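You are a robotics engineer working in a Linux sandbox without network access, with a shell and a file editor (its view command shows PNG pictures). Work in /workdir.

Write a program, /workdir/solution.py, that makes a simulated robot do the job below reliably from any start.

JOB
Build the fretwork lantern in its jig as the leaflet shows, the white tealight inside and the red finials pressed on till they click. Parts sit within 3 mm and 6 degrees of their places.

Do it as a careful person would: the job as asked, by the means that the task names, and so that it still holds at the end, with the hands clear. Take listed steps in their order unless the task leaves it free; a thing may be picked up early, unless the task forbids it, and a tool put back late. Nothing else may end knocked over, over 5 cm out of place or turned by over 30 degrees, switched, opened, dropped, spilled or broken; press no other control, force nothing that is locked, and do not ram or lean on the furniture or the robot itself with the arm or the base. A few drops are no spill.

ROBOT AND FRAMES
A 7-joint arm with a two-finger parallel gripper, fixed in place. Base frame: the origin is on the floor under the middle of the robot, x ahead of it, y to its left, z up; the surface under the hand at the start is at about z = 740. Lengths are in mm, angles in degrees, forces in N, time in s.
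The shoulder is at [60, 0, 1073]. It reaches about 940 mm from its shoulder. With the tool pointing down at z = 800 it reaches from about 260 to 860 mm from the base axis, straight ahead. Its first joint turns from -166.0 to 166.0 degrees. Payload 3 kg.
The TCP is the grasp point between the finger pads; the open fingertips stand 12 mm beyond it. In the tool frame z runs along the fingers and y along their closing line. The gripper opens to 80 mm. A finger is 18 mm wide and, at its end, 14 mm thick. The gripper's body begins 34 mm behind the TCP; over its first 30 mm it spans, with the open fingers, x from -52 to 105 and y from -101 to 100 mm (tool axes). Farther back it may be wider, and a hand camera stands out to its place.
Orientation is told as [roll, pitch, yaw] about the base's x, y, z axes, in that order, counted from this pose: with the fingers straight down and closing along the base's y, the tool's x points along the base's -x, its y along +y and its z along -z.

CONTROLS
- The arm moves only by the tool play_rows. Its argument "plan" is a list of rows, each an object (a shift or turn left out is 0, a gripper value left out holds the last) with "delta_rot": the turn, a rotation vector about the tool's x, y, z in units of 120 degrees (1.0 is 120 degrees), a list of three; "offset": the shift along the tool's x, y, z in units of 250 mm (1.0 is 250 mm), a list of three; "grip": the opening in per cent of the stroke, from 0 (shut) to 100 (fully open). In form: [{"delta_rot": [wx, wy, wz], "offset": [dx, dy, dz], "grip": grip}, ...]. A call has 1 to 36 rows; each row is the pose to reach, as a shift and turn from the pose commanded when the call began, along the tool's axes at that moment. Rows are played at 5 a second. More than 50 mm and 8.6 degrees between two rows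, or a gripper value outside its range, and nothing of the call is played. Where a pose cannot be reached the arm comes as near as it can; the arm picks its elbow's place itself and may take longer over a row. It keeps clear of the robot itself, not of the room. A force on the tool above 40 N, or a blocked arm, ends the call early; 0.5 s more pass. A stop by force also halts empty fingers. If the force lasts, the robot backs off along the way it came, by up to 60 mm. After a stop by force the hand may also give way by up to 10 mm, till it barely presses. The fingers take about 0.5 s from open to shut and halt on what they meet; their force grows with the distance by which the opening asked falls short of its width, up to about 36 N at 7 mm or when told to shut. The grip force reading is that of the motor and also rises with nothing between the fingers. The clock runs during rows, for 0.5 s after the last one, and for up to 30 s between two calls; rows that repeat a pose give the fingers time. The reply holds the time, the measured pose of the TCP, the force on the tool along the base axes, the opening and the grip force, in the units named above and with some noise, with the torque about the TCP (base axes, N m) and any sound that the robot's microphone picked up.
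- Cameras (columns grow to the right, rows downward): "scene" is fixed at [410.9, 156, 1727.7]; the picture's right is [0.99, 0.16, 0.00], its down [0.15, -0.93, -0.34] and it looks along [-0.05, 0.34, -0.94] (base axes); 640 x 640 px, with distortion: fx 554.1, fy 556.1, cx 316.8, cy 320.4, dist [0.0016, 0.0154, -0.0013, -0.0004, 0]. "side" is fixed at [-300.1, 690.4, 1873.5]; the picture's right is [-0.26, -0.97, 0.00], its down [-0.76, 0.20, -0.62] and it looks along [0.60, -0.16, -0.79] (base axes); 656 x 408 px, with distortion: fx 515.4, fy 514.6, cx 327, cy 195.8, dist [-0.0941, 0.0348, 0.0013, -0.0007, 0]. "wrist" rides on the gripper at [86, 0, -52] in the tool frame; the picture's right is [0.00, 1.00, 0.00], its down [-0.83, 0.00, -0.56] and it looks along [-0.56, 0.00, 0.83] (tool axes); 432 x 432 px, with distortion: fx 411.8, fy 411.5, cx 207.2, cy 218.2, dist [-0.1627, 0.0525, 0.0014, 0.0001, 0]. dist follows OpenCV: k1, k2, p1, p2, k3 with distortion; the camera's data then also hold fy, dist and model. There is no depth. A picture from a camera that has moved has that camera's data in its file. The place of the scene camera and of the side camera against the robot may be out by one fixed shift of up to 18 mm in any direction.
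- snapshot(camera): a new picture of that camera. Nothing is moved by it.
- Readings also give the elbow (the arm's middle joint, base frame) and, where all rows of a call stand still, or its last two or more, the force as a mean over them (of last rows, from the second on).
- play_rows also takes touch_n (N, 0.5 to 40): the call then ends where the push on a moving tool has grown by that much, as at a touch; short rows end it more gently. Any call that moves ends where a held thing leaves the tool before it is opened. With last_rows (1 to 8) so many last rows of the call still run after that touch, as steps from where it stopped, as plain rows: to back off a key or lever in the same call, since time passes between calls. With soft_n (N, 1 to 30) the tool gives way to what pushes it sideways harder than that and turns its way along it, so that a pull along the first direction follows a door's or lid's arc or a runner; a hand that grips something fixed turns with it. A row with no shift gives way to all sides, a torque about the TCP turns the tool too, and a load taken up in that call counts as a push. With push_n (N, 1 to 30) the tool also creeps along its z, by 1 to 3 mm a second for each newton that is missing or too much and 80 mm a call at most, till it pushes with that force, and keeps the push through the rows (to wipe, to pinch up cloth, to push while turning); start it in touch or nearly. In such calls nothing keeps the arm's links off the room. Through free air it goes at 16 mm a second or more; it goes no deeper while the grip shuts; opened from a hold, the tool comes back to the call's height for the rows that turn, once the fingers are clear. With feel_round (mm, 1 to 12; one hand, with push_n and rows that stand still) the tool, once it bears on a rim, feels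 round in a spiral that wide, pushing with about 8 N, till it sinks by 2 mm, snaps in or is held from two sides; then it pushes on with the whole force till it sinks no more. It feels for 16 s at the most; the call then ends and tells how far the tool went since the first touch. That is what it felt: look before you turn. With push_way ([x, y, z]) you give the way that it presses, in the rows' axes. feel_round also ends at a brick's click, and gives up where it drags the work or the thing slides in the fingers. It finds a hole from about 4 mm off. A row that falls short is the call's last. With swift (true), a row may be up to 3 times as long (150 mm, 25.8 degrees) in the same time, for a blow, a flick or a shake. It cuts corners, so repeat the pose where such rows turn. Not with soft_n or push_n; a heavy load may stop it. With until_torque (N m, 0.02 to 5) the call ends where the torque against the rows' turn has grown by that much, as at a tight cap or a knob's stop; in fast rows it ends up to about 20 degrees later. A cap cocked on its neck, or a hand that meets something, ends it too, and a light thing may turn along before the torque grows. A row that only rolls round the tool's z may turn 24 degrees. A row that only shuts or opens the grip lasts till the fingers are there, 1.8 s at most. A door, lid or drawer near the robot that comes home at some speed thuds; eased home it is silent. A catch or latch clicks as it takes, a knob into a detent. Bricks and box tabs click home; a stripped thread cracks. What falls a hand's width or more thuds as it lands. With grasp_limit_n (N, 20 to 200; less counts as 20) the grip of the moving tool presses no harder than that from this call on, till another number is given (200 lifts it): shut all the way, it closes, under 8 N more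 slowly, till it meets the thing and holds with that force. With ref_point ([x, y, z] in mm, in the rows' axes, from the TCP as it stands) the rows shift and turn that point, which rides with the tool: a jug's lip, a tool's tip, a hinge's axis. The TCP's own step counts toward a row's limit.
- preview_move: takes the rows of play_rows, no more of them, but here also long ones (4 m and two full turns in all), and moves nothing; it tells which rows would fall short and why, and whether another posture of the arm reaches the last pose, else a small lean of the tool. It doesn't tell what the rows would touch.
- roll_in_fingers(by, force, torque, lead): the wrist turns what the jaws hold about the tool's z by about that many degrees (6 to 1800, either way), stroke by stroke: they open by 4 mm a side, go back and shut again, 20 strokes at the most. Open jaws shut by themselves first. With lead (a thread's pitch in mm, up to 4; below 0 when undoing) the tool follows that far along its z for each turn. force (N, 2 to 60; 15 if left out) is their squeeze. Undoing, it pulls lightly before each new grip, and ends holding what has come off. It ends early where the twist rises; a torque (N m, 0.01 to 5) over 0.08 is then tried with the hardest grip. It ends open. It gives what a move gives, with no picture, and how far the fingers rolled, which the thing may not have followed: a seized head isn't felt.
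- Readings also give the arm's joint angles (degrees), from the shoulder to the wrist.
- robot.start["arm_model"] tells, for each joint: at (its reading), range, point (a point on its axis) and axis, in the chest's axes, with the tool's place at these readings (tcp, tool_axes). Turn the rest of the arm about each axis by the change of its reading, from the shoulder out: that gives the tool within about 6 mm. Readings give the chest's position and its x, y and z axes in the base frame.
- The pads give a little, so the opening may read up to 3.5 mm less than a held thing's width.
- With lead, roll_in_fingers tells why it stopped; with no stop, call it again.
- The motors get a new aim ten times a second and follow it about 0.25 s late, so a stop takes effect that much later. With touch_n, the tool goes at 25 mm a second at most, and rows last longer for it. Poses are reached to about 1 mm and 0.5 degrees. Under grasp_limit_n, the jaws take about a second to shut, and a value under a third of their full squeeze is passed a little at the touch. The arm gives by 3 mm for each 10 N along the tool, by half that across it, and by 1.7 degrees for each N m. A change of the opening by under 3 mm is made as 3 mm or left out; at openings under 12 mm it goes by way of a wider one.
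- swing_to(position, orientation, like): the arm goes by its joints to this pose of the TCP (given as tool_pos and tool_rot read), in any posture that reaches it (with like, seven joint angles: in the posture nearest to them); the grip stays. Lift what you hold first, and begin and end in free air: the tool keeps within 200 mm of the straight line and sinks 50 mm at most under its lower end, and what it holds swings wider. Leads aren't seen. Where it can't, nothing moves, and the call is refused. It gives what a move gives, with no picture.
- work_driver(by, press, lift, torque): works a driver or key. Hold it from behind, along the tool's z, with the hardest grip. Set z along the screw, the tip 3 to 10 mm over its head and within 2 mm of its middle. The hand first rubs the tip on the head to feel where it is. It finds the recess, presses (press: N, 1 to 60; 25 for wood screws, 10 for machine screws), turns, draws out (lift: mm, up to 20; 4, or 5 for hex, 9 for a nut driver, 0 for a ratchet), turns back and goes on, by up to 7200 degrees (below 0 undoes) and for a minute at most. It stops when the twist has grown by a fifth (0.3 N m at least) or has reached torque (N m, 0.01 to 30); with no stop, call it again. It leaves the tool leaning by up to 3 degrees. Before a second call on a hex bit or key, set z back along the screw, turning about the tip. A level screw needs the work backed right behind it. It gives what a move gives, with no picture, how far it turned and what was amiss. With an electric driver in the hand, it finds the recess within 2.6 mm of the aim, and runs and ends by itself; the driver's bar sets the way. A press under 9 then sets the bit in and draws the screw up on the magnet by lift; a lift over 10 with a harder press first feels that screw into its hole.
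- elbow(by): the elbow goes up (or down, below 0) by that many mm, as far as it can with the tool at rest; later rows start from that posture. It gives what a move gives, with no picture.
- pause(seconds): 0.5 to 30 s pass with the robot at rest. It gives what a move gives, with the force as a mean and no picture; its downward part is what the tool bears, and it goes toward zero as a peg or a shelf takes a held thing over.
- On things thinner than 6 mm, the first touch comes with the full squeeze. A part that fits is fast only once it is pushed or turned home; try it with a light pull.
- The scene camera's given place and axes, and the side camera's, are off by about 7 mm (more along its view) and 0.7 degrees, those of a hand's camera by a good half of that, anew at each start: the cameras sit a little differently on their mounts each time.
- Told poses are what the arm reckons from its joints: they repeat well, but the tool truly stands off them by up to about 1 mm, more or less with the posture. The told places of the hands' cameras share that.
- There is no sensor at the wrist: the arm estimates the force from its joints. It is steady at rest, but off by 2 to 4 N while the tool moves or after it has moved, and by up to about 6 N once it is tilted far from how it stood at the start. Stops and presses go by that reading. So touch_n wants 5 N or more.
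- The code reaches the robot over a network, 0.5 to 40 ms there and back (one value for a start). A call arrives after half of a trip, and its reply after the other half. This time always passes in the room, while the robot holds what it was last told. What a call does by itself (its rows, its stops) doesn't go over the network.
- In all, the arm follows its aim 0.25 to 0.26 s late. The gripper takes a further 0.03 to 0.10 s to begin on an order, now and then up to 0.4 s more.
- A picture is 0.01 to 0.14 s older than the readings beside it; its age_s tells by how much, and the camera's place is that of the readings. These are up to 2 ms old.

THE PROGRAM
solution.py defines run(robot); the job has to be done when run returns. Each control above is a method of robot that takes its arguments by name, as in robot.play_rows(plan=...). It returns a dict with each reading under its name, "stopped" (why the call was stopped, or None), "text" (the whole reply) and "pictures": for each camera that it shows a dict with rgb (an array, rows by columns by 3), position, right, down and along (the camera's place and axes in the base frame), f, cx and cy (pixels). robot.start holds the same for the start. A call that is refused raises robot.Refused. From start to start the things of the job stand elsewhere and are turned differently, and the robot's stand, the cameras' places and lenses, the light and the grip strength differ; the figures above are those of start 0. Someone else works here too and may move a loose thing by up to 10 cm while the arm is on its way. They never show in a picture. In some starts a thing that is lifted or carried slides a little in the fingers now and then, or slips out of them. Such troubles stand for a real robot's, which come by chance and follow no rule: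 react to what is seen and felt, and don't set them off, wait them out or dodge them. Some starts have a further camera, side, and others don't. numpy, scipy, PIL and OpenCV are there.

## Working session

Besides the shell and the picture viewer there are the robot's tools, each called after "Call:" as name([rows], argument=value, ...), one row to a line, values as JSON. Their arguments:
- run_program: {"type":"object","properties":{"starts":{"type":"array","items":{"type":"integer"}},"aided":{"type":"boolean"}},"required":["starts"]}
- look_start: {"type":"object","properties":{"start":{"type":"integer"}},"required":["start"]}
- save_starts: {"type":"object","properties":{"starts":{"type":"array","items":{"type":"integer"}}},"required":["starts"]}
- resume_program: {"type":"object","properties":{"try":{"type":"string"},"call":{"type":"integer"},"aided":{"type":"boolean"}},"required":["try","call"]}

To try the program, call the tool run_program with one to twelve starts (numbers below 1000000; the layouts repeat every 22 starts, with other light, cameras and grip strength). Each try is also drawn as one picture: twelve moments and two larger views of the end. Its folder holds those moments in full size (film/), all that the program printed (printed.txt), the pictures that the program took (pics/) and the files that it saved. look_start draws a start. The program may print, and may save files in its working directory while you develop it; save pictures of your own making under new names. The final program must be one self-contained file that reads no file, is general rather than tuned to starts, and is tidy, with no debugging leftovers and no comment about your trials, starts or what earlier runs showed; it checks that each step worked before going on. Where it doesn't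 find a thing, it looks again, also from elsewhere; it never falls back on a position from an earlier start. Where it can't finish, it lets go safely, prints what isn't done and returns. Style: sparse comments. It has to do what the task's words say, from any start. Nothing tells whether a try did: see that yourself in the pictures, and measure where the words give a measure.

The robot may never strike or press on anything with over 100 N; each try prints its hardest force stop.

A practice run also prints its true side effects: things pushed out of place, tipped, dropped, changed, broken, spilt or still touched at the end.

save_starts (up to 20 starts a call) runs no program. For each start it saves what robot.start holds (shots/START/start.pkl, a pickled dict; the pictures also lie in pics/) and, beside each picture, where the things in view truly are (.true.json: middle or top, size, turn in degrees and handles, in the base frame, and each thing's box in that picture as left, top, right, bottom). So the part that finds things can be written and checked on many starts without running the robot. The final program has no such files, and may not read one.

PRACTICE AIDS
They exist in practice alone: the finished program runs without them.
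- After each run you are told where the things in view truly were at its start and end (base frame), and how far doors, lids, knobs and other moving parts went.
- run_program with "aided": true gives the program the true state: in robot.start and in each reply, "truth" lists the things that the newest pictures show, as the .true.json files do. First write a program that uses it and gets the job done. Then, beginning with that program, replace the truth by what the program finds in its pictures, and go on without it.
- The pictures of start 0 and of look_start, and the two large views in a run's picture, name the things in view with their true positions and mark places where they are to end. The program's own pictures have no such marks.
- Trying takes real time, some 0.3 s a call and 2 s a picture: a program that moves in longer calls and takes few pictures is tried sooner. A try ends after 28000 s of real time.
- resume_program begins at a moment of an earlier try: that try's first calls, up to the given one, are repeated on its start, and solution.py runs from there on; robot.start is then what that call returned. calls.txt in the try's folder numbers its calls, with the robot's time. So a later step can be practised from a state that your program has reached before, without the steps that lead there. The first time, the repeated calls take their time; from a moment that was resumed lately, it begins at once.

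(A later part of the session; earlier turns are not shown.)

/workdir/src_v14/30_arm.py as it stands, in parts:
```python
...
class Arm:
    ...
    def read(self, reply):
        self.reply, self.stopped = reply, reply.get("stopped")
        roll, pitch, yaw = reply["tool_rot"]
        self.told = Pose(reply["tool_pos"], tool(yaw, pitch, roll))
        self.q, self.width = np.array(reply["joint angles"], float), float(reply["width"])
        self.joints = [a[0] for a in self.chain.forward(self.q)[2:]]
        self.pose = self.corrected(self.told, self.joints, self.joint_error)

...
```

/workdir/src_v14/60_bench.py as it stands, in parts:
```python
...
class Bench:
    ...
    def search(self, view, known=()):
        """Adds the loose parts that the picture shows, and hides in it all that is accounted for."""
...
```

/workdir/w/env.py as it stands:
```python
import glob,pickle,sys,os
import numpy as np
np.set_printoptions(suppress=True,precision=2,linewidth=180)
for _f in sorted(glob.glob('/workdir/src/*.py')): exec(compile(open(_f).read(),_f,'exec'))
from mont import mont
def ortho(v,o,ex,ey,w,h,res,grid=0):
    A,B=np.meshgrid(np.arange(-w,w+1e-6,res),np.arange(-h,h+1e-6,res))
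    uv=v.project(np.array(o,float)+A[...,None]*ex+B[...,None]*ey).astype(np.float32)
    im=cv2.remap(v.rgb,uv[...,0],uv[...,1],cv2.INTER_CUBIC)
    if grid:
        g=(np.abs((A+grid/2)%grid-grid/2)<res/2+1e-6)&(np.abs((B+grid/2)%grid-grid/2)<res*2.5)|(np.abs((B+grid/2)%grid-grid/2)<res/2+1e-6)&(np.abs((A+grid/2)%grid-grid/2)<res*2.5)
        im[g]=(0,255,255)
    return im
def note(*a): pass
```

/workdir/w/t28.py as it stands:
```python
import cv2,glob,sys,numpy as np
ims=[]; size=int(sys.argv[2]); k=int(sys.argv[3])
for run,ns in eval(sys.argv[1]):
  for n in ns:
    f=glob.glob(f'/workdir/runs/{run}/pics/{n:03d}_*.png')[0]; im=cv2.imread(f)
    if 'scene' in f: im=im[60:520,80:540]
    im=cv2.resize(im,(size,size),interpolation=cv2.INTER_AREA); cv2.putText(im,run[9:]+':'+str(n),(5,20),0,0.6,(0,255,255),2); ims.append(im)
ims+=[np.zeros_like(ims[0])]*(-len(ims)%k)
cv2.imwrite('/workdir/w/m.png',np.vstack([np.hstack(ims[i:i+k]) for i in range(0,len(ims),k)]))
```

```bash
cd /workdir; awk 'NR>=190 && NR<=252 {printf "%s:%.1f%s ", $1, $2-p, substr($4,1,2)} {p=$2}' runs/059_start178/calls.txt; echo; grep "lowered panel" runs/0[3-6]*/notes.txt | awk '{l=$0; gsub(/[\[\]]/," "); if ($0 ~ / 1[5-9]\.[0-9]* +(call|z)/ || $0 ~ / 9[0-9]\.[0-9]* +(call|z)/) print l}' | cut -c1-150; python3 w/t28.py "[('059_start178',[223,228,289,292,296,300,304,307])]" 400 4 || ls runs/059_start178/pics | grep png | tr '\n' ' ' | cut -c400-900
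```

```text
190:1.0pl 191:0.0sn 192:5.8sw 193:0.9pl 194:1.1pl 195:0.1sn 196:1.2pl 197:3.2pl 198:1.1pl 199:1.1pl 200:1.6pl 201:2.2sw 202:0.9pl 203:0.7pl 204:1.9pl 205:1.6pl 206:3.8pl 207:2.0pl 208:0.7pl 209:1.1pl 210:0.8pl 211:0.7pl 212:0.7pl 213:0.8pl 214:1.5pl 215:4.0pl 216:1.9pl 217:0.7pl 218:1.2pl 219:0.7pl 220:0.8pl 221:1.5pl 222:3.8pl 223:2.0pl 224:0.7pl 225:1.1pl 226:1.6pl 227:4.0pl 228:1.9pl 229:0.7pl 230:1.2pl 231:0.7pl 232:1.5pl 233:4.0pl 234:2.0pl 235:0.7pl 236:1.1pl 237:0.7pl 238:0.8pl 239:0.7pl 240:0.7pl 241:1.6pl 242:3.9pl 243:1.9pl 244:2.0pl 245:0.8pl 246:1.9sw 247:1.9pl 248:1.4pl 249:0.7pl 250:2.5sw 251:0.9pl 252:0.0sn 
runs/034_start0/notes.txt: 496.6 #87 lowered panel [ 0.72 -0.5  16.49] z 849.9 F [-2.3 -1.3  1.8] STOP
runs/034_start14/notes.txt: 500.1 #92 lowered panel [ 0.62  0.64 16.59] z 850.4 F [ 1.3  0.8 -0.6] STOP
runs/034_start14/notes.txt: 505.5 #92 lowered panel [ 0.41  0.34 16.29] z 850.1 F [0.9 0.1 1. ] STOP
runs/034_start14/notes.txt: 510.0 #92 lowered panel [ 0.42 -0.26 17.69] z 851.5 F [ 0.3 -0.4  1.2] STOP
runs/055_start160/notes.txt:1131.0 #94 lowered panel [-0.77  0.17 16.31] z 851.1 F [-0.3 -1.4 -0.7] STOP
runs/056_start0/notes.txt:1818.5 #271 lowered panel [ 0.37  0.64 18.71] z 870.3 F [-1.1  0.4  1.5] STOP
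runs/056_start0/notes.txt:1828.7 #271 lowered panel [ 0.17  0.94 18.71] z 870.3 F [-1.1  1.1  1.1] STOP
runs/056_start0/notes.txt:1838.5 #271 lowered panel [-0.26 -0.13 18.52] z 870.1 F [ 0.6 -0.5  1.4] STOP
runs/056_start0/notes.txt:1847.9 #271 lowered panel [ 0.3   1.02 19.01] z 870.6 F [-1.5  0.6 -0.3] STOP
runs/056_start0/notes.txt:1857.9 #271 lowered panel [ 0.55  1.11 18.42] z 870.0 F [-0.8 -0.4 -0.7] STOP
runs/056_start0/notes.txt:1867.9 #271 lowered panel [ 0.39  0.87 18.51] z 870.1 F [-1.  -0.9 -0.4] STOP
runs/056_start3/notes.txt: 606.5 #96 lowered panel [ 0.89 -0.09 17.27] z 851.7 F [-1.4  0.7 -1.8] STOP
runs/056_start3/notes.txt: 611.1 #96 lowered panel [ 0.19  0.31 17.77] z 852.2 F [-0.4 -0.3 -1.7] STOP
runs/056_start3/notes.txt: 616.4 #96 lowered panel [ 0.69 -0.89 18.58] z 853.0 F [ 0.2 -0.5 -1.4] STOP
runs/057_start0/notes.txt: 551.5 #95 lowered panel [-0.18  0.75 17.23] z 850.7 F [ 0.  -1.6  1.2] STOP
runs/057_start0/notes.txt: 558.2 #95 lowered panel [ 0.12 -0.35 16.43] z 849.9 F [-0.3 -1.5  0.2] STOP
runs/057_start0/notes.txt: 563.4 #95 lowered panel [ 0.28 -1.02 17.73] z 851.2 F [ 0.3 -1.8  1.4] STOP
runs/057_start11/notes.txt: 483.4 #92 lowered panel [ 0.42 -0.79 96.58] z 953.0 F [-0.2 -2.3  1.4] STOP
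runs/057_start11/notes.txt: 488.5 #92 lowered panel [-0.38 -0.79 96.09] z 952.5 F [ 1.1 -2.3  1.7] STOP
runs/057_start11/notes.txt: 493.6 #92 lowered panel [ 1.53 -0.29 96.18] z 952.6 F [ 0.7 -2.5  2.2] STOP
runs/057_start11/notes.txt: 498.0 #92 lowered panel [-0.98  0.21 95.99] z 952.4 F [ 0.3 -2.4  1.4] STOP
runs/057_start11/notes.txt: 502.2 #92 lowered panel [ 0.62 -0.18 95.99] z 952.4 F [ 0.2 -1.6  1.3] STOP
runs/057_start11/notes.txt: 506.7 #92 lowered panel [ 0.22  0.51 95.78] z 952.2 F [ 0.4 -1.3  2.6] STOP
runs/057_start3/notes.txt:1355.7 #213 lowered panel [-0.43 -0.53 16.02] z 849.0 F [-0.8  1.  -0.7] STOP
runs/057_start3/notes.txt:1360.9 #213 lowered panel [ 0.48  0.17 16.91] z 849.9 F [ 1.  -1.4 -1.7] STOP
runs/057_start3/notes.txt:1367.0 #213 lowered panel [ 0.98 -0.52 17.91] z 850.9 F [ 0.  -2.3 -1.3] STOP
runs/060_start180/notes.txt: 405.4 #36 lowered panel [ 0.11  0.23 18.52] call 270 z 870.1 F [ 0.2 -0.7  1. ] STOP
runs/060_start180/notes.txt: 415.4 #36 lowered panel [ 0.31  0.33 18.71] call 276 z 870.3 F [ 0.1 -0.9  1. ] STOP
runs/060_start180/notes.txt: 424.7 #36 lowered panel [ 0.58 -0.34 18.91] call 281 z 870.5 F [-0.7 -2.5  0.7] STOP
runs/060_start180/notes.txt: 436.3 #36 lowered panel [ 0.53  0.7  18.4 ] call 289 z 870.0 F [-0.2 -1.6  0. ] STOP
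runs/060_start180/notes.txt: 448.7 #36 lowered panel [ 0.88  0.7  18.3 ] call 298 z 869.9 F [ 1.5 -0.8 -0.3] STOP
runs/060_start180/notes.txt: 458.8 #36 lowered panel [ 0.63  0.45 18.3 ] call 304 z 869.9 F [-0.6 -2.   2. ] STOP
51_wrist.png 1054_wrist.png 1057_wrist.png 105_wrist.png 1060_wrist.png 1063_wrist.png 1067_wrist.png 1088_wrist.png 1125_wrist.png 1144_wrist.png 1164_wrist.png 1168_wrist.png 1189_wrist.png 1193_wrist.png 1212_wrist.png 1217_wrist.png 1238_wrist.png 1242_wrist.png 1257_wrist.png 1261_wrist.png 1281_wrist.png 1285_wrist.png 1305_wrist.png 1309_wrist.png 1324_wrist.png 1327_scene.png 132_wrist.png 1331_wrist.png 1349_wrist.png 1354_wrist.png 1373_wrist.png 1378_wrist.png 1395_wrist.png 1411_sceneTraceback (most recent call last):
  File "/workdir/w/t28.py", line 5, in <module>
    f=glob.glob(f'/workdir/runs/{run}/pics/{n:03d}_*.png')[0]; im=cv2.imread(f)
      ~~~~~~~~~~~~~~~~~~~~~~~~~~~~~~~~~~~~~~~~~~~~~~~~~~~~^^^
IndexError: list index out of range
```

```bash
cd /workdir; awk '$1>1640 && $1<1960' runs/056_start0/notes.txt | cut -c1-170 | head -50; echo; awk '$1>380 && $1<520' runs/060_start180/notes.txt | cut -c1-170 | head -40
```

```text
1641.8 #237 grip post 19.7 F 36.1 [-1.3 -0.1  0.8] err [-0.45 -0.14 -0.31 -0.18 -0.16 -0.03] rot [ 0. -0. 44.] q [64. 49.  1. 76. -1. 55. 21.]
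1652.7 #240 lowered post [0.92 0.24 2.47] z 858.6 F [-2.2 -1.6  6.8] 
1655.6 #242 check post 1.00 [ 0.58  0.3  -0.11]
1663.1 #243 spot post 0.86 moved [ 0.05 -0.02  0.  ] 0.2 site [-28.03 169.95  22.  ] 
1670.9 #243 grip post 19.7 F 35.4 [0.7 0.1 0. ] err [-0.05 -0.66 -0.28  0.02  0.14  0.  ] rot [ 0.  0. 45.] q [65. 40.  2. 93. -1. 48. 22.]
1681.7 #246 lowered post [ 0.5   0.16 -0.41] z 856.0 F [-0.1 -0.9  2.5] 
1684.0 #248 check post 1.00 [ 0.76 -0.15 -0.03]
1691.9 #249 spot post 0.87 moved [ 0.32  0.02 -0.  ] 0.2 site [-84.54 169.68  22.  ] 
1698.5 #249 grip post 19.7 F 36.6 [ 0.2 -0.6  0.5] err [-0.08  0.25 -0.05 -0.08  0.14 -0.08] rot [ 0.  0. 45.] q [ 66.  32.   3. 107.  -2.  42.  25.]
1708.0 #252 lowered post [-0.65  0.4   0.11] z 856.0 F [-0.2 -0.5  3.9] 
1710.3 #254 check post 1.00 [ 0.44  0.34 -0.49]
1727.1 #256 spot panel 0.94 moved [-0.18 -0.85  0.  ] 0.0 site [ 27.27 289.52   4.  ] 
1735.3 #256 grip panel 3.5 F 35.7 [-0.7 -0.4 -0.1] err [ 0.32  0.37 -0.34 -0.13  0.33 -0.19] rot [  0.   0. 135.] q [ 72.  66.   2.  48.  -3.  66. -61.]
1752.0 #259 lowered panel [ 0.28 -0.25 -0.12] z 852.3 F [ 0.2 -1.   3.6] 
1754.5 #261 check panel 0.62 [-0.48 -0.67  1.37]
1762.8 #262 spot panel 0.94 moved [-0.75  0.03  0.  ] 0.2 site [-28.51 290.54   4.  ] 
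1771.0 #262 grip panel 3.5 F 36.3 [-0.7 -0.7 -1.1] err [-0.54  0.34  0.4   0.06 -0.17  0.01] rot [ -0.  -0. 135.] q [ 73.  52.   3.  75.  -3.  53. -58.]
1786.2 #265 lowered panel [0.41 0.14 0.15] z 851.3 F [ 0.4 -0.7  3.2] 
1788.7 #267 check panel 0.68 [ 1.28 -0.97  0.78]
1797.1 #268 spot panel 0.57 moved [-6.46 -0.02  0.  ] 0.1 site [-88.59 294.54   4.  ] 
1802.5 #268 grip panel 3.5 F 36.3 [1.  1.5 1.2] err [ 0.52 -1.81  0.04  0.36 -0.07 -0.01] rot [ -0.  -0. 135.] q [ 75.  43.   3.  92.  -3.  46. -56.]
1818.5 #271 lowered panel [ 0.37  0.64 18.71] z 870.3 F [-1.1  0.4  1.5] STOP
1828.7 #271 lowered panel [ 0.17  0.94 18.71] z 870.3 F [-1.1  1.1  1.1] STOP
1838.5 #271 lowered panel [-0.26 -0.13 18.52] z 870.1 F [ 0.6 -0.5  1.4] STOP
1847.9 #271 lowered panel [ 0.3   1.02 19.01] z 870.6 F [-1.5  0.6 -0.3] STOP
1857.9 #271 lowered panel [ 0.55  1.11 18.42] z 870.0 F [-0.8 -0.4 -0.7] STOP
1867.9 #271 lowered panel [ 0.39  0.87 18.51] z 870.1 F [-1.  -0.9 -0.4] STOP
1869.8 #271 MISHAP  the panel does not go in z 966.5 F [ 0.2 -0.3  0. ] 
1869.8 #272 let go panel z 966.5 F [ 0.2 -0.3  0. ] 
1901.6 #276 tracked  [96. 96. 96.] [0.98 0.98 0.98 0.39] z 1079.7 F [ 0.3 -0.6  1.8] 
1901.6 #276 looked for  panel 0.9790575916230366 [-153.4   290.3    16.29] [-0.96  0.   -0.29] z 1079.7 F [ 0.3 -0.6  1.8] 
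1925.0 #280 tracked  [190. 190. 190.] [0.93 0.93 0.93 0.19 0.92] z 949.4 F [ 0.1 -1.3  0.4] 
1925.0 #280 looked for  panel 0.9329102447869447 [-153.25  290.32   15.57] [-0.96  0.01 -0.27] z 949.4 F [ 0.1 -1.3  0.4] 
1947.1 #280 push panel [-60.49 106.25  16.1 ] [-87.69   7.35   0.  ] [  0. -20. -50.] z 754.9 F [ 0.1  0.2 -0.4] 
1954.4 #280 let go  z 754.8 F [ 0.7 -1.  -0.5] 

 383.9 #36 spot panel 0.94 moved [0.31 0.14 0.  ] 0.0 site [-27.68 289.88   4.  ] ('true', array([-0.82,  0.01,  1.11]))
 391.5 #36 grip panel 3.5 F 34.9 [-0.2 -0.2 -0.4] err [ 0.2  -0.31 -0.43  0.05  0.31 -0.01] rot [ -0.   0. 135.] q [ 65.  43.   3.  90.  -3.  46. -65.]
 405.4 #36 lowered panel [ 0.11  0.23 18.52] call 270 z 870.1 F [ 0.2 -0.7  1. ] STOP
 415.4 #36 lowered panel [ 0.31  0.33 18.71] call 276 z 870.3 F [ 0.1 -0.9  1. ] STOP
 424.7 #36 lowered panel [ 0.58 -0.34 18.91] call 281 z 870.5 F [-0.7 -2.5  0.7] STOP
 436.3 #36 lowered panel [ 0.53  0.7  18.4 ] call 289 z 870.0 F [-0.2 -1.6  0. ] STOP
 448.7 #36 lowered panel [ 0.88  0.7  18.3 ] call 298 z 869.9 F [ 1.5 -0.8 -0.3] STOP
 458.8 #36 lowered panel [ 0.63  0.45 18.3 ] call 304 z 869.9 F [-0.6 -2.   2. ] STOP
 460.8 #36 MISHAP  the panel does not go in call 305 z 966.5 F [ 1.  -0.6 -1. ] 
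 460.8 #36 let go panel z 966.5 F [ 1.  -0.6 -1. ] 
 490.5 #40 tracked  [96. 96. 96.] [0.96 0.97 0.96 0.25] z 1078.8 F [ 1.4 -1.4 -1.2] 
 490.5 #40 looked for  panel 0.9722222222222222 [ 21.07 291.2   26.86] [ 1.    0.   -0.01] z 1078.8 F [ 1.4 -1.4 -1.2] 
 513.0 #44 tracked  [191.81 191.81 191.81] [0.91 0.91 0.91 0.18 0.91] z 959.0 F [-0.4 -2.8  0. ] 
 513.0 #44 looked for  panel 0.907243816254417 [ 21.12 291.3   26.67] [ 1.  0. -0.] z 959.0 F [-0.4 -2.8  0. ] 
```

```bash
cd /workdir; cat w/show.py; python3 w/show.py runs/056_start0/ "[262,263,264,265,268,269,270,271,272]" 5 380 || python3 w/show.py 056_start0/ "[262,263,264,265,268,269,270,271,272]" 5 380
```

```text
from env import *
SH={s.name:s for s in (TEALIGHT,POST,PANEL,ROOF,FINIAL)}
class Refused(Exception): pass
import __main__; __main__.Refused=Refused
def load(run):
    D=pickle.load(open(sorted(glob.glob(f'/workdir/runs/{run}{"" if run.endswith("/") else "*/"}log.pkl'))[0],'rb')); V=[]
    for l in D['log']:
        v=View(l['pic']); v.l=l
        if 'cam' in l: v.pose=Pose(*l['cam']); v.hand=Pose(*l['hand']); v.hidden=l['hidden']; v.width=l['width']
        V.append(v)
    return D,V
def dots(im,v,pts,col,k):
    for u in v.project(pts): cv2.circle(im,tuple(np.rint((u+.5)*k-.5).astype(int).tolist()),1,col,-1)
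def draw(v,size):
    k=size/v.rgb.shape[0]; im=cv2.resize(v.rgb,(size,size),interpolation=cv2.INTER_CUBIC)
    for what,name,a,pp in v.l.get('notes',[]):
        if what in('spot','hold','check') and len(a)>1:
            P=Pose(*a[1]); P=v.hand@P if what=='hold' else P
            dots(im,v,P(SH[name].edges(v,P).at[::2]),(0,255,255),k)
    return im
if __name__=='__main__':
    D,V=load(sys.argv[1]); idx=list(eval(sys.argv[2])); size=int(sys.argv[4])
    mont([draw(V[i],size) for i in idx],int(sys.argv[3]),'/workdir/w/a.png',None,idx)Traceback (most recent call last):
  File "/workdir/w/show.py", line 22, in <module>
    D,V=load(sys.argv[1]); idx=list(eval(sys.argv[2])); size=int(sys.argv[4])
        ~~~~^^^^^^^^^^^^^
  File "/workdir/w/show.py", line 6, in load
    D=pickle.load(open(sorted(glob.glob(f'/workdir/runs/{run}{"" if run.endswith("/") else "*/"}log.pkl'))[0],'rb')); V=[]
                       ~~~~~~~~~~~~~~~~~~~~~~~~~~~~~~~~~~~~~~~~~~~~~~~~~~~~~~~~~~~~~~~~~~~~~~~~~~~~~~~~~~~^^^
IndexError: list index out of range
```

View /workdir/w/a.png

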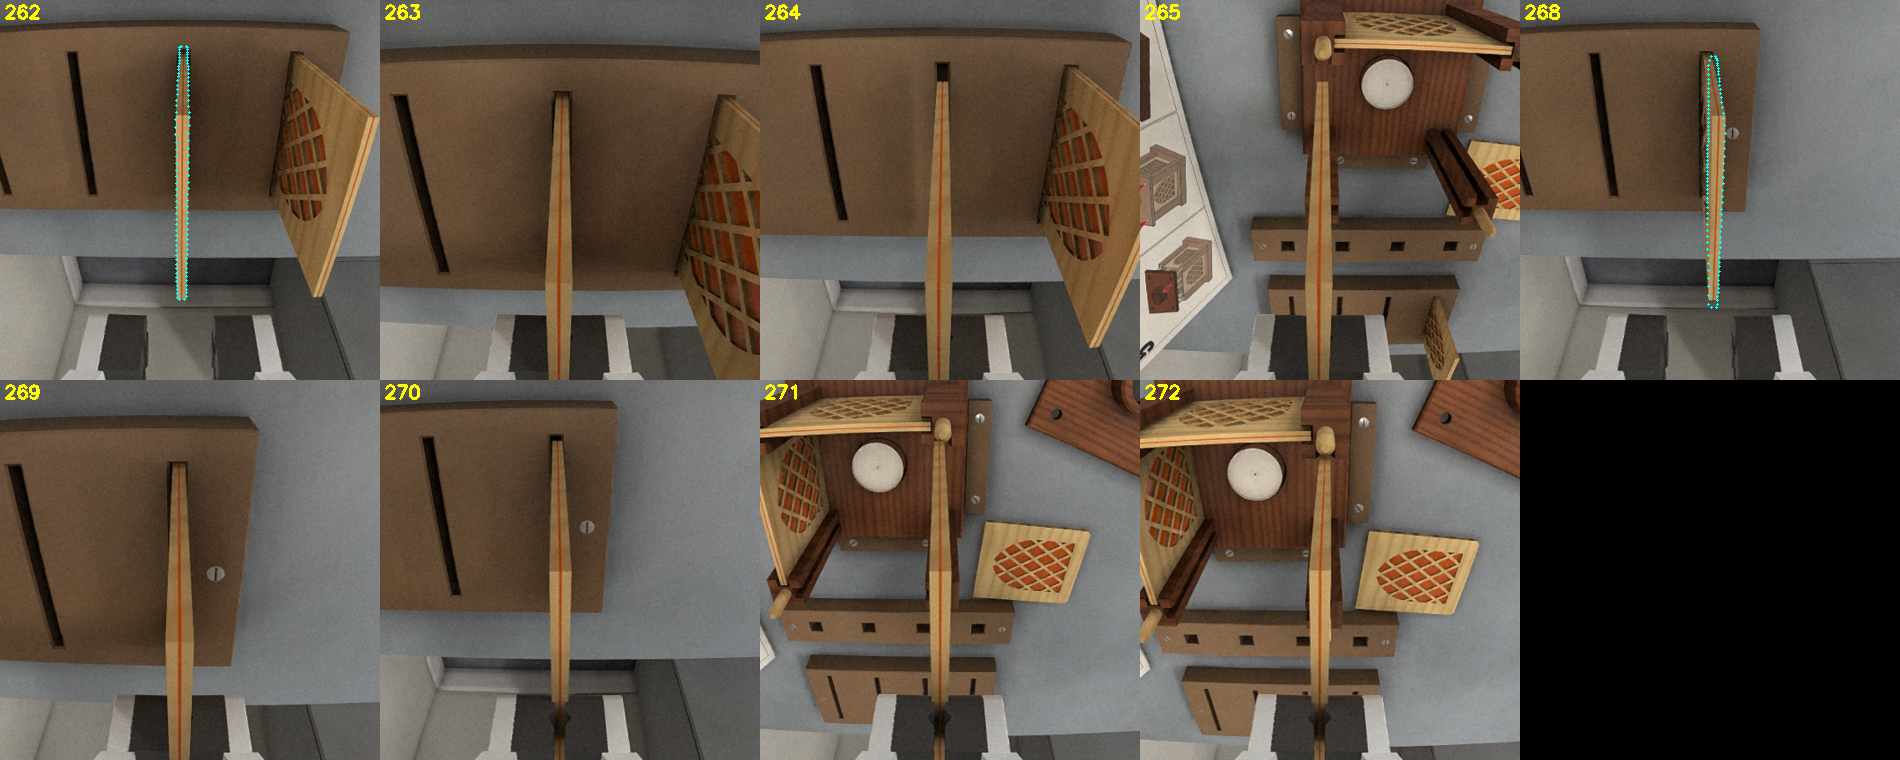

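```bash
cd /workdir; cat > w/t33.py <<'EOF'
import glob,re,collections
rows=[]
for f in sorted(glob.glob('/workdir/runs/0[1-6]*/notes.txt')):
    L=open(f).read().split('\n'); run=f.split('/')[3]
    for i,l in enumerate(L):
        m=re.match(r'\s*([\d.]+) #\d+ grip (post|panel) ([\d.]+) F ([\d.]+) \[(.*?)\] err \[(.*?)\] rot \[(.*?)\]',l)
        if not m: continue
        rot=[float(x) for x in m[7].split()]
        if abs(rot[0])+abs(rot[1])>2: continue
        ev=None
        for k in L[i+1:i+9]:
            if 'MISHAP' in k: ev=('mishap',round(float(k.split()[0])-float(m[1]),1),k.split('MISHAP')[1][:34]); break
            mm=re.search(r'lowered \w+ \[(.*?)\]',k)
            if mm:
                s=float(mm[1].split()[2]); ev=('short',s) if s>4 else None; break
            if 'grip' in k or 'spot' in k: break
        F=[float(x) for x in m[5].split()]; e=[float(x) for x in m[6].split()]
        rows.append((run,m[1],m[2],float(m[4]),round((F[0]**2+F[1]**2)**.5,1),e[:2],ev))
print(len(rows))
for r in rows:
    if r[-1] and int(r[0][:3])>=15: print(*r)
import numpy as np
print(np.percentile([r[4] for r in rows],[50,90,99]), np.percentile([r[3] for r in rows],[1,10,50,90]))
EOF
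python3 w/t33.py | cut -c1-130
```

```text
Traceback (most recent call last):
  File "/workdir/w/t33.py", line 12, in <module>
    if 'MISHAP' in k: ev=('mishap',round(float(k.split()[0])-float(m[1]),1),k.split('MISHAP')[1][:34]); break
                                         ~~~~~^^^^^^^^^^^^^^
ValueError: could not convert string to float: 'MISHAP'
```

```bash
cd /workdir; sed -i "s/if 'MISHAP' in k:/if 'MISHAP' in k and k.split()[0]!='MISHAP':/" w/t33.py; python3 w/t33.py | cut -c1-130
```

```text
1263
015_start11 134.2 post 29.8 2.9 [-0.14, 0.43] ('short', 14.21)
015_start11 315.0 panel 29.8 1.5 [0.43, 0.12] ('mishap', 1.1, '  the panel slipped in the fingers')
015_start16 214.8 post 36.1 0.9 [0.23, -0.3] ('short', 14.81)
015_start6 202.4 post 21.7 0.9 [0.32, 0.02] ('short', 6.21)
015_start8 316.7 panel 23.0 1.8 [0.43, 0.07] ('mishap', 1.2, '  the panel slipped in the fingers')
015_start9 148.7 post 39.3 0.5 [-0.22, 0.69] ('mishap', 4.8, '  the hand met something on its wa')
018_start0 220.6 post 35.7 1.5 [-0.12, 0.14] ('mishap', 6.8, '  dropped (dev) z 905.4 F [ 0.2 -0')
018_start0 398.6 post 36.4 0.5 [0.15, 0.62] ('mishap', 5.6, '  dropped (dev) z 905.2 F [0.2 0.1')
018_start0 542.0 post 36.3 1.8 [0.36, -0.15] ('mishap', 1.1, '  the post slipped in the fingers ')
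018_start0 651.5 post 36.1 1.1 [0.25, 0.21] ('mishap', 10.5, '  dropped (dev) z 908.3 F [-1.1 -1')
018_start13 169.8 post 27.4 0.9 [-0.05, -0.33] ('mishap', 7.1, '  dropped (dev) z 903.7 F [-0.9  1')
018_start13 518.6 post 27.0 1.5 [-0.26, 0.4] ('mishap', 5.7, '  dropped (dev) z 905.4 F [-0.9  1')
018_start13 698.1 post 27.2 1.1 [0.02, -0.34] ('mishap', 7.9, '  dropped (dev) z 906.0 F [-0.7  1')
018_start14 287.6 post 25.5 2.0 [0.17, 0.25] ('mishap', 8.0, '  dropped (dev) z 905.7 F [ 0.1  1')
018_start15 200.3 post 31.9 1.2 [0.13, -0.26] ('mishap', 3.8, '  dropped (dev) z 898.2 F [ 0.  -0')
018_start15 320.6 post 31.6 2.0 [-0.2, 0.36] ('mishap', 4.6, '  dropped (dev) z 899.6 F [ 0.7 -1')
018_start15 435.6 post 32.2 3.0 [-0.01, 0.07] ('mishap', 8.3, '  dropped (dev) z 908.8 F [-1.2  0')
018_start16 157.6 post 36.3 0.8 [-0.17, -0.42] ('mishap', 7.6, '  dropped (dev) z 904.9 F [-1.  -0')
018_start16 311.4 post 36.0 1.0 [0.06, 0.89] ('mishap', 3.9, '  dropped (dev) z 895.9 F [0.8 0.4')
018_start16 426.4 post 35.9 1.8 [0.47, -0.07] ('mishap', 9.9, '  dropped (dev) z 907.1 F [-0.7 -0')
018_start16 575.6 post 35.7 0.4 [0.44, -0.34] ('short', 15.91)
018_start3 221.0 post 35.9 0.6 [0.29, 0.42] ('mishap', 5.3, '  dropped (dev) z 900.6 F [-0.8  1')
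019_start1 272.1 panel 25.8 1.6 [-0.33, -0.38] ('mishap', 6.8, '  dropped (dev) z 1013.9 F [-0.3 -')
019_start1 354.7 panel 25.7 2.1 [0.31, -0.02] ('short', 21.96)
019_start12 155.7 post 21.4 1.2 [-0.45, -0.35] ('mishap', 5.5, '  the held thing left the tool; th')
019_start13 341.2 panel 27.6 1.5 [0.34, 0.13] ('mishap', 5.9, '  dropped (dev) z 1012.6 F [-1.5  ')
019_start14 267.6 panel 25.9 1.4 [-0.1, 0.01] ('mishap', 7.1, '  dropped (dev) z 1003.2 F [-0.1  ')
019_start15 186.6 post 32.5 0.6 [0.14, 0.5] ('short', 14.69)
019_start15 302.7 panel 32.1 1.7 [0.37, 0.44] ('mishap', 4.6, '  dropped (dev) z 1014.2 F [-0.6  ')
019_start16 266.9 panel 36.1 0.7 [-0.22, 0.16] ('mishap', 4.2, '  dropped (dev) z 990.2 F [-0.6 -0')
019_start16 398.1 panel 36.1 1.0 [-0.08, -0.26] ('mishap', 7.3, '  dropped (dev) z 996.2 F [-0.1 -0')
019_start16 483.7 panel 35.5 0.8 [-0.19, 0.23] ('short', 98.44)
019_start21 206.8 panel 28.0 1.3 [-0.37, 0.17] ('mishap', 1.2, '  the panel slipped in the fingers')
019_start21 376.6 panel 28.2 0.7 [-0.22, -0.42] ('mishap', 4.5, '  dropped (dev) z 993.9 F [-0.9  0')
019_start3 271.6 panel 35.7 0.5 [-0.2, -0.2] ('mishap', 5.7, '  dropped (dev) z 1016.1 F [-0.2  ')
022_start22 314.2 panel 23.6 1.2 [0.48, 0.09] ('mishap', 2.7, '  stopped in row 4: the held thing')
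022_start24 215.5 post 38.9 1.0 [0.55, 0.23] ('mishap', 3.1, '  the post slipped in the fingers ')
022_start24 533.8 post 38.9 1.7 [0.11, 0.27] ('mishap', 8.1, '  no post can be taken z 817.5 F [')
022_start24 634.1 post 39.0 0.9 [0.16, -0.6] ('mishap', 1.3, '  the post slipped in the fingers ')
022_start24 928.4 post 38.7 1.4 [0.15, 0.57] ('mishap', 9.7, '  no post can be taken z 818.5 F [')
022_start24 1169.7 post 38.9 1.6 [0.03, 0.53] ('mishap', 8.3, '  no post can be taken z 817.8 F [')
022_start24 1190.1 post 38.7 0.6 [0.36, 0.39] ('mishap', 2.3, '  stopped in row 2: the held thing')
022_start24 1473.2 post 38.4 1.4 [-0.21, -0.06] ('mishap', 7.8, '  no post can be taken z 818.3 F [')
022_start24 1604.8 post 39.0 1.8 [-0.11, -0.23] ('mishap', 1.7, '  stopped in row 1: the held thing')
022_start24 1894.2 post 38.9 1.9 [0.1, 0.45] ('mishap', 8.8, '  no post can be taken z 818.3 F [')
022_start24 1954.8 post 39.3 0.9 [-0.53, -0.27] ('mishap', 1.4, '  the post slipped in the fingers ')
022_start24 2245.8 post 39.3 2.8 [0.07, 0.45] ('mishap', 1.7, '  stopped in row 1: the held thing')
022_start25 185.7 post 30.5 1.3 [-0.16, 0.27] ('short', 13.27)
022_start29 209.6 post 33.3 1.3 [0.04, -0.46] ('short', 15.82)
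022_start32 112.8 post 41.6 1.6 [0.04, -0.14] ('short', 13.92)
025_start34 116.7 post 42.8 1.0 [-0.25, 0.01] ('mishap', 5.6, '  dropped (dev) z 899.3 F [-2.   0')
025_start34 382.8 panel 42.5 0.9 [0.0, 0.32] ('mishap', 6.1, '  dropped (dev) z 1018.6 F [-1.5  ')
025_start34 624.2 panel 42.4 2.3 [-0.31, 0.42] ('short', 11.56)
025_start35 158.1 post 43.0 0.3 [0.27, 0.4] ('mishap', 6.6, '  dropped (dev) z 903.2 F [-1.6  1')
025_start36 229.1 post 29.0 2.1 [0.47, 0.17] ('mishap', 5.6, '  dropped (dev) z 904.0 F [-1.7  0')
025_start36 439.3 panel 29.3 3.1 [0.12, -0.37] ('mishap', 5.6, '  dropped (dev) z 1015.8 F [-3.   ')
025_start37 179.6 post 41.8 1.6 [-0.19, -0.02] ('mishap', 8.2, '  dropped (dev) z 907.9 F [1.9 0.1')
025_start38 153.0 post 27.0 1.6 [0.01, -0.16] ('mishap', 3.8, '  dropped (dev) z 895.2 F [ 1.5 -0')
025_start38 404.3 panel 27.3 0.5 [-0.11, 0.33] ('mishap', 6.8, '  dropped (dev) z 1013.5 F [-0.8  ')
025_start39 199.2 post 42.6 1.6 [0.1, -0.04] ('mishap', 4.3, '  dropped (dev) z 895.8 F [ 2.  -0')
025_start39 373.8 panel 42.9 1.1 [0.11, -0.11] ('mishap', 4.4, '  dropped (dev) z 1015.8 F [ 0.8  ')
025_start40 107.7 post 34.6 3.4 [0.19, -0.58] ('short', 16.65)
025_start40 152.7 post 35.0 1.8 [-0.19, -0.29] ('short', 14.48)
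025_start40 182.8 post 35.3 3.2 [0.2, -0.02] ('mishap', 6.7, '  dropped (dev) z 903.8 F [-1.5  2')
025_start40 458.8 panel 34.4 3.2 [-0.44, 0.31] ('mishap', 3.9, '  dropped (dev) z 967.0 F [-0.8  1')
025_start41 153.3 post 45.0 0.6 [-0.39, 0.2] ('mishap', 3.8, '  dropped (dev) z 895.9 F [-0.5 -1')
025_start41 416.6 panel 45.2 0.6 [-0.1, 0.19] ('mishap', 3.9, '  dropped (dev) z 990.3 F [ 0.8 -0')
025_start41 557.1 panel 45.1 1.1 [0.51, -0.19] ('mishap', 1.4, '  the panel slipped in the fingers')
025_start42 195.1 post 21.7 1.2 [0.25, 0.24] ('mishap', 5.9, '  dropped (dev) z 900.6 F [-0.1  0')
025_start42 470.1 panel 22.0 0.9 [1.02, 0.3] ('mishap', 6.3, '  dropped (dev) z 1014.0 F [-0.5  ')
025_start43 166.2 post 29.4 0.9 [0.29, 0.04] ('mishap', 5.8, '  dropped (dev) z 901.0 F [-0.6  0')
025_start44 130.8 post 23.7 2.5 [-0.14, 0.3] ('mishap', 5.2, '  dropped (dev) z 900.9 F [-1.1  0')
025_start45 106.7 post 28.4 0.9 [-0.47, -0.21] ('mishap', 8.0, '  dropped (dev) z 907.2 F [-0.7  0')
032_start68 213.9 post 30.2 0.9 [-0.1, -0.52] ('mishap', 4.0, '  dropped (dev) z 896.5 F [ 1.5  0')
032_start68 411.7 panel 30.7 0.6 [-0.08, -0.08] ('mishap', 4.4, '  dropped (dev) z 992.1 F [-1.1 -0')
032_start69 198.0 post 33.9 0.1 [0.31, 0.44] ('mishap', 5.4, '  dropped (dev) z 897.6 F [ 1.1  0')
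032_start69 365.7 panel 33.8 1.4 [-0.2, 0.02] ('mishap', 4.6, '  dropped (dev) z 965.4 F [ 0.6  0')
032_start70 109.4 post 33.1 2.0 [-0.06, -0.2] ('mishap', 5.1, '  dropped (dev) z 898.7 F [-0.1  2')
032_start70 271.2 post 33.1 2.2 [0.36, -0.08] ('short', 14.13)
032_start71 226.3 post 31.9 0.4 [-0.26, 0.04] ('mishap', 5.1, '  dropped (dev) z 900.9 F [-0.6  1')
032_start71 512.7 panel 32.0 0.6 [-0.03, 0.3] ('mishap', 4.3, '  dropped (dev) z 995.0 F [ 0.8  0')
032_start72 196.6 post 22.5 0.9 [-0.23, -0.3] ('mishap', 3.8, '  dropped (dev) z 895.8 F [ 0.7  0')
032_start72 329.2 panel 21.8 0.8 [-0.17, -0.11] ('mishap', 5.4, '  dropped (dev) z 1013.0 F [-0.2  ')
032_start73 213.9 post 45.2 1.2 [0.12, -0.04] ('mishap', 4.6, '  dropped (dev) z 898.5 F [-0.4 -1')
032_start73 378.8 panel 45.3 1.2 [-0.0, 0.39] ('mishap', 4.1, '  dropped (dev) z 966.7 F [-0.3 -1')
032_start74 146.3 post 42.2 0.4 [0.33, 0.19] ('mishap', 1.1, '  the post slipped in the fingers ')
032_start74 229.0 post 42.1 0.8 [-0.13, -0.06] ('mishap', 4.0, '  dropped (dev) z 896.9 F [-0.8 -1')
032_start74 340.0 post 42.2 1.2 [0.06, -0.1] ('mishap', 1.1, '  the post slipped in the fingers ')
032_start74 476.0 panel 42.5 1.3 [0.46, 0.09] ('mishap', 3.8, '  dropped (dev) z 968.0 F [ 1.  -0')
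032_start75 142.9 post 41.1 1.6 [0.03, 0.63] ('mishap', 4.9, '  dropped (dev) z 895.6 F [-1.8  1')
032_start75 436.4 panel 40.9 1.3 [-0.96, -0.01] ('mishap', 4.8, '  dropped (dev) z 1012.0 F [-1.5  ')
032_start76 145.4 post 21.2 1.1 [0.13, -0.34] ('mishap', 4.6, '  dropped (dev) z 897.2 F [-0.7  1')
032_start76 306.2 panel 21.0 1.8 [-0.29, 0.25] ('mishap', 4.7, '  dropped (dev) z 1015.9 F [-0.2 -')
032_start77 140.6 post 24.9 1.2 [0.23, 0.12] ('mishap', 4.4, '  dropped (dev) z 897.6 F [-0.1 -0')
032_start77 364.0 panel 25.0 1.3 [0.19, 0.15] ('mishap', 4.5, '  dropped (dev) z 1014.3 F [ 0.2 -')
032_start78 144.6 post 32.2 0.1 [0.03, 0.22] ('mishap', 5.7, '  dropped (dev) z 897.5 F [-0.1  0')
032_start79 110.6 post 27.2 1.8 [0.34, 0.27] ('mishap', 5.5, '  dropped (dev) z 898.3 F [0.4 0.3')
032_start79 364.4 panel 27.1 1.0 [0.28, 0.12] ('mishap', 5.8, '  dropped (dev) z 1014.3 F [-1.1  ')
034_start0 174.2 post 35.6 0.9 [-0.81, 0.16] ('short', 16.34)
034_start0 486.3 panel 36.2 2.1 [-0.07, 0.32] ('short', 16.49)
034_start10 174.5 post 38.9 1.4 [0.13, -0.19] ('short', 16.66)
034_start14 487.9 panel 25.7 1.4 [0.22, 0.34] ('short', 16.59)
034_start21 692.0 post 27.8 2.0 [0.28, -0.2] ('mishap', 1.1, '  the post slipped in the fingers ')
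034_start5 252.4 post 32.7 1.6 [0.7, -0.06] ('short', 13.89)
048_start158 264.9 post 29.9 1.4 [-0.56, 0.11] ('mishap', 1.1, '  the post slipped in the fingers ')
051_start160 641.5 post 33.9 1.1 [0.69, -0.27] ('mishap', 1.2, '  the post slipped in the fingers ')
051_start160 758.4 post 33.9 1.2 [0.17, -0.19] ('short', 7.97)
051_start160 980.3 post 34.2 1.6 [-0.38, 0.16] ('short', 6.07)
051_start160 1376.7 post 34.3 1.2 [-0.01, 0.3] ('short', 6.5)
051_start160 1508.1 post 33.8 0.4 [-0.08, -0.2] ('short', 5.8)
051_start160 1645.6 post 33.9 1.8 [-0.26, 0.12] ('short', 4.1)
051_start160 2201.6 post 33.7 0.9 [-0.49, 0.18] ('short', 5.2)
051_start160 2336.8 post 34.2 1.9 [0.16, -0.12] ('short', 4.1)
051_start160 2740.2 post 33.8 1.6 [-0.11, -0.26] ('short', 4.4)
051_start160 2874.6 post 33.9 1.0 [-0.43, 0.39] ('short', 4.4)
054_start160 781.7 post 33.7 1.3 [-0.53, -0.02] ('short', 6.47)
054_start160 1039.2 post 34.2 0.7 [0.11, 0.18] ('short', 27.65)
054_start160 1150.4 post 34.3 1.5 [0.03, 0.31] ('short', 27.95)
054_start160 1263.6 post 34.2 2.2 [-0.21, -0.65] ('short', 27.95)
054_start160 1377.2 post 34.0 1.2 [0.44, -0.19] ('short', 27.65)
054_start160 1485.0 post 34.1 1.9 [-0.57, -0.03] ('short', 27.95)
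054_start160 1598.3 post 33.8 1.2 [0.2, -0.12] ('short', 27.95)
054_start160 1706.4 post 34.5 0.4 [0.37, -0.32] ('short', 27.85)
054_start160 1817.3 post 34.1 1.1 [-0.03, -0.46] ('short', 27.65)
054_start160 1927.2 post 33.9 1.1 [-0.06, 0.26] ('short', 27.85)
054_start160 2042.5 post 33.6 0.9 [-0.0, 0.5] ('short', 27.95)
056_start0 393.3 panel 36.2 1.8 [0.06, 0.25] ('mishap', 6.0, '  dropped (dev) z 1012.4 F [0.  0.')
056_start0 600.8 post 35.7 1.0 [-0.06, -0.04] ('short', 4.37)
056_start0 1802.5 panel 36.3 1.8 [0.52, -1.81] ('short', 18.71)
056_start11 145.1 post 30.0 1.1 [0.64, 0.18] ('mishap', 2.6, '  the held thing left the tool; th')
056_start11 505.9 panel 30.3 0.4 [0.1, 0.23] ('mishap', 4.9, '  dropped (dev) z 1016.9 F [ 0.4 -')
056_start13 378.3 panel 26.9 1.2 [0.37, 0.16] ('mishap', 5.7, '  dropped (dev) z 1012.9 F [-1.2  ')
056_start16 365.7 panel 35.9 0.6 [0.62, -0.17] ('mishap', 6.5, '  dropped (dev) z 1014.0 F [-0.8 -')
056_start19 390.3 panel 34.9 1.8 [-0.2, -0.07] ('mishap', 6.3, '  dropped (dev) z 1015.5 F [-0.1 -')
056_start3 300.0 panel 36.0 1.1 [-0.03, 0.23] ('mishap', 5.7, '  dropped (dev) z 1017.2 F [-1.   ')
056_start3 594.8 panel 35.9 1.3 [0.28, 0.16] ('short', 17.27)
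056_start5 396.4 panel 33.4 0.6 [0.02, -0.53] ('mishap', 6.4, '  dropped (dev) z 994.8 F [0.2 0.2')
056_start8 245.0 panel 23.0 1.0 [0.03, -0.25] ('mishap', 5.5, '  dropped (dev) z 1023.2 F [-0.1 -')
056_start8 683.5 panel 22.5 1.3 [-0.13, 0.27] ('mishap', 3.2, '  the held thing left the tool; th')
057_start0 148.6 post 36.1 2.3 [0.16, -0.58] ('short', 14.3)
057_start0 245.0 post 36.3 1.1 [-0.47, 0.05] ('mishap', 1.1, '  the post slipped in the fingers ')
057_start0 459.3 panel 35.8 1.3 [0.48, 0.3] ('mishap', 6.1, '  dropped (dev) z 1013.7 F [-0.5  ')
057_start0 540.6 panel 35.9 2.3 [0.51, 0.16] ('short', 17.23)
057_start0 621.7 panel 35.8 0.4 [0.07, -0.04] ('mishap', 4.6, '  the held thing left the tool; th')
057_start0 1335.8 post 36.1 0.6 [0.05, -0.05] ('mishap', 1.3, '  the post slipped in the fingers ')
057_start11 171.4 post 30.2 1.2 [0.06, 0.37] ('mishap', 4.0, '  the held thing left the tool; th')
057_start11 376.7 panel 29.7 1.7 [0.01, 0.13] ('mishap', 5.1, '  dropped (dev) z 1017.2 F [ 1.3 -')
057_start13 372.5 panel 26.6 0.9 [-0.34, 0.62] ('mishap', 5.9, '  dropped (dev) z 1013.5 F [-0.6  ')
057_start16 357.9 panel 35.8 1.6 [0.4, -0.03] ('mishap', 6.3, '  dropped (dev) z 1014.6 F [-0.6  ')
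057_start3 326.3 panel 36.2 1.2 [0.28, 0.39] ('mishap', 5.5, '  dropped (dev) z 1014.9 F [ 1.5 -')
057_start3 1343.7 panel 35.7 1.7 [0.49, 0.3] ('short', 16.02)
057_start3 1508.9 post 36.3 0.2 [0.44, 0.1] ('mishap', 5.0, '  stopped in row 2: the force on t')
057_start3 1663.4 post 36.1 1.3 [0.22, 0.24] ('short', 27.91)
057_start3 1777.9 post 36.1 0.6 [0.15, -0.21] ('short', 27.94)
057_start3 1888.7 post 35.8 2.0 [-0.02, -0.07] ('short', 27.74)
057_start3 2005.8 post 36.1 1.7 [-0.23, -0.29] ('short', 27.64)
057_start3 2115.9 post 36.1 0.3 [0.11, 0.12] ('short', 27.84)
057_start3 2222.3 post 36.2 1.8 [-0.14, -0.3] ('short', 28.04)
057_start3 2334.9 post 36.0 1.7 [0.04, -0.09] ('short', 28.04)
057_start3 2445.1 post 36.1 0.3 [-0.08, -0.32] ('short', 27.84)
057_start3 2555.9 post 36.5 2.1 [0.47, -0.13] ('short', 27.85)
057_start3 2668.4 post 36.2 0.8 [0.4, -0.31] ('short', 28.04)
057_start3 2780.1 post 36.0 0.4 [-0.14, -0.08] ('short', 28.04)
057_start3 2888.5 post 36.1 2.0 [-0.04, -0.2] ('short', 27.95)
057_start8 247.5 panel 22.3 1.6 [-0.23, -0.42] ('mishap', 5.6, '  dropped (dev) z 1001.8 F [-0.1  ')
060_start179 142.2 post 43.9 3.3 [0.19, -0.07] ('mishap', 6.0, '  the held thing left the tool; th')
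060_start180 391.5 panel 34.9 0.3 [0.2, -0.31] ('short', 18.52)
[1.2 2.2 3.3] [19.5 23.  34.3 41.8]
```

```bash
cd /workdir; grep -c "does not go in" runs/0[1-6]*/notes.txt | grep -v ":0" | tr '\n' ' '; echo; grep -h "MISHAP.*does not go in" runs/0[1-6]*/notes.txt | awk '{print $5}' | sort | uniq -c; cat > w/t34.py <<'EOF'
import glob,re
for f in sorted(glob.glob('/workdir/runs/0[1-6]*/notes.txt')):
    run=f.split('/')[3]; seq=[]; name=None
    if int(run[:3])<15: continue
    for l in open(f):
        m=re.search(r'lowered (\w+) \[(.*?)\]',l)
        if m: name=m[1]; seq.append(round(float(m[2].split()[2]),1))
        elif (' grip ' in l or 'MISHAP' in l) and seq:
            if (len(seq)>1 or seq[-1]>4.6) and not 27<seq[0]<28.5 and name in ('post','roof'): print(run,name,seq,end='; ')
            seq=[]
EOF
python3 w/t34.py
```

```text
runs/011_start14/notes.txt:2 runs/011_start21/notes.txt:2 runs/011_start4/notes.txt:2 runs/011_start6/notes.txt:2 runs/014_start2/notes.txt:2 runs/014_start6/notes.txt:2 runs/014_start7/notes.txt:2 runs/014_start8/notes.txt:2 runs/014_start9/notes.txt:2 runs/054_start160/notes.txt:12 runs/056_start0/notes.txt:1 runs/057_start11/notes.txt:1 runs/057_start3/notes.txt:13 runs/060_start180/notes.txt:1 
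      3 panel
     23 post
015_start11 post [14.2, 0.3]; 015_start16 post [14.8, 0.3]; 015_start6 post [6.2]; 018_start16 post [15.9, 14.7, 17.1, 14.1, 17.1, 0.2]; 019_start15 post [14.7, 0.6]; 022_start25 post [13.3]; 022_start29 post [15.8, 0.5]; 022_start32 post [13.9, 0.2]; 025_start40 post [16.6, 17.6, 17.8, 0.8]; 025_start40 post [14.5, -0.1]; 027_start67 roof [4.8]; 032_start70 post [14.1, 0.3]; 034_start0 post [16.3, 0.3]; 034_start10 post [16.7, 0.6]; 034_start5 post [13.9, -0.2]; 051_start160 post [8.0]; 051_start160 post [6.1]; 051_start160 post [6.5]; 051_start160 post [5.8]; 051_start160 post [5.2]; 054_start160 post [6.5]; 054_start160 post [33.6, 35.0, 34.5, 33.1, 34.8, 39.6]; 057_start0 post [14.3, 0.3]; 
```

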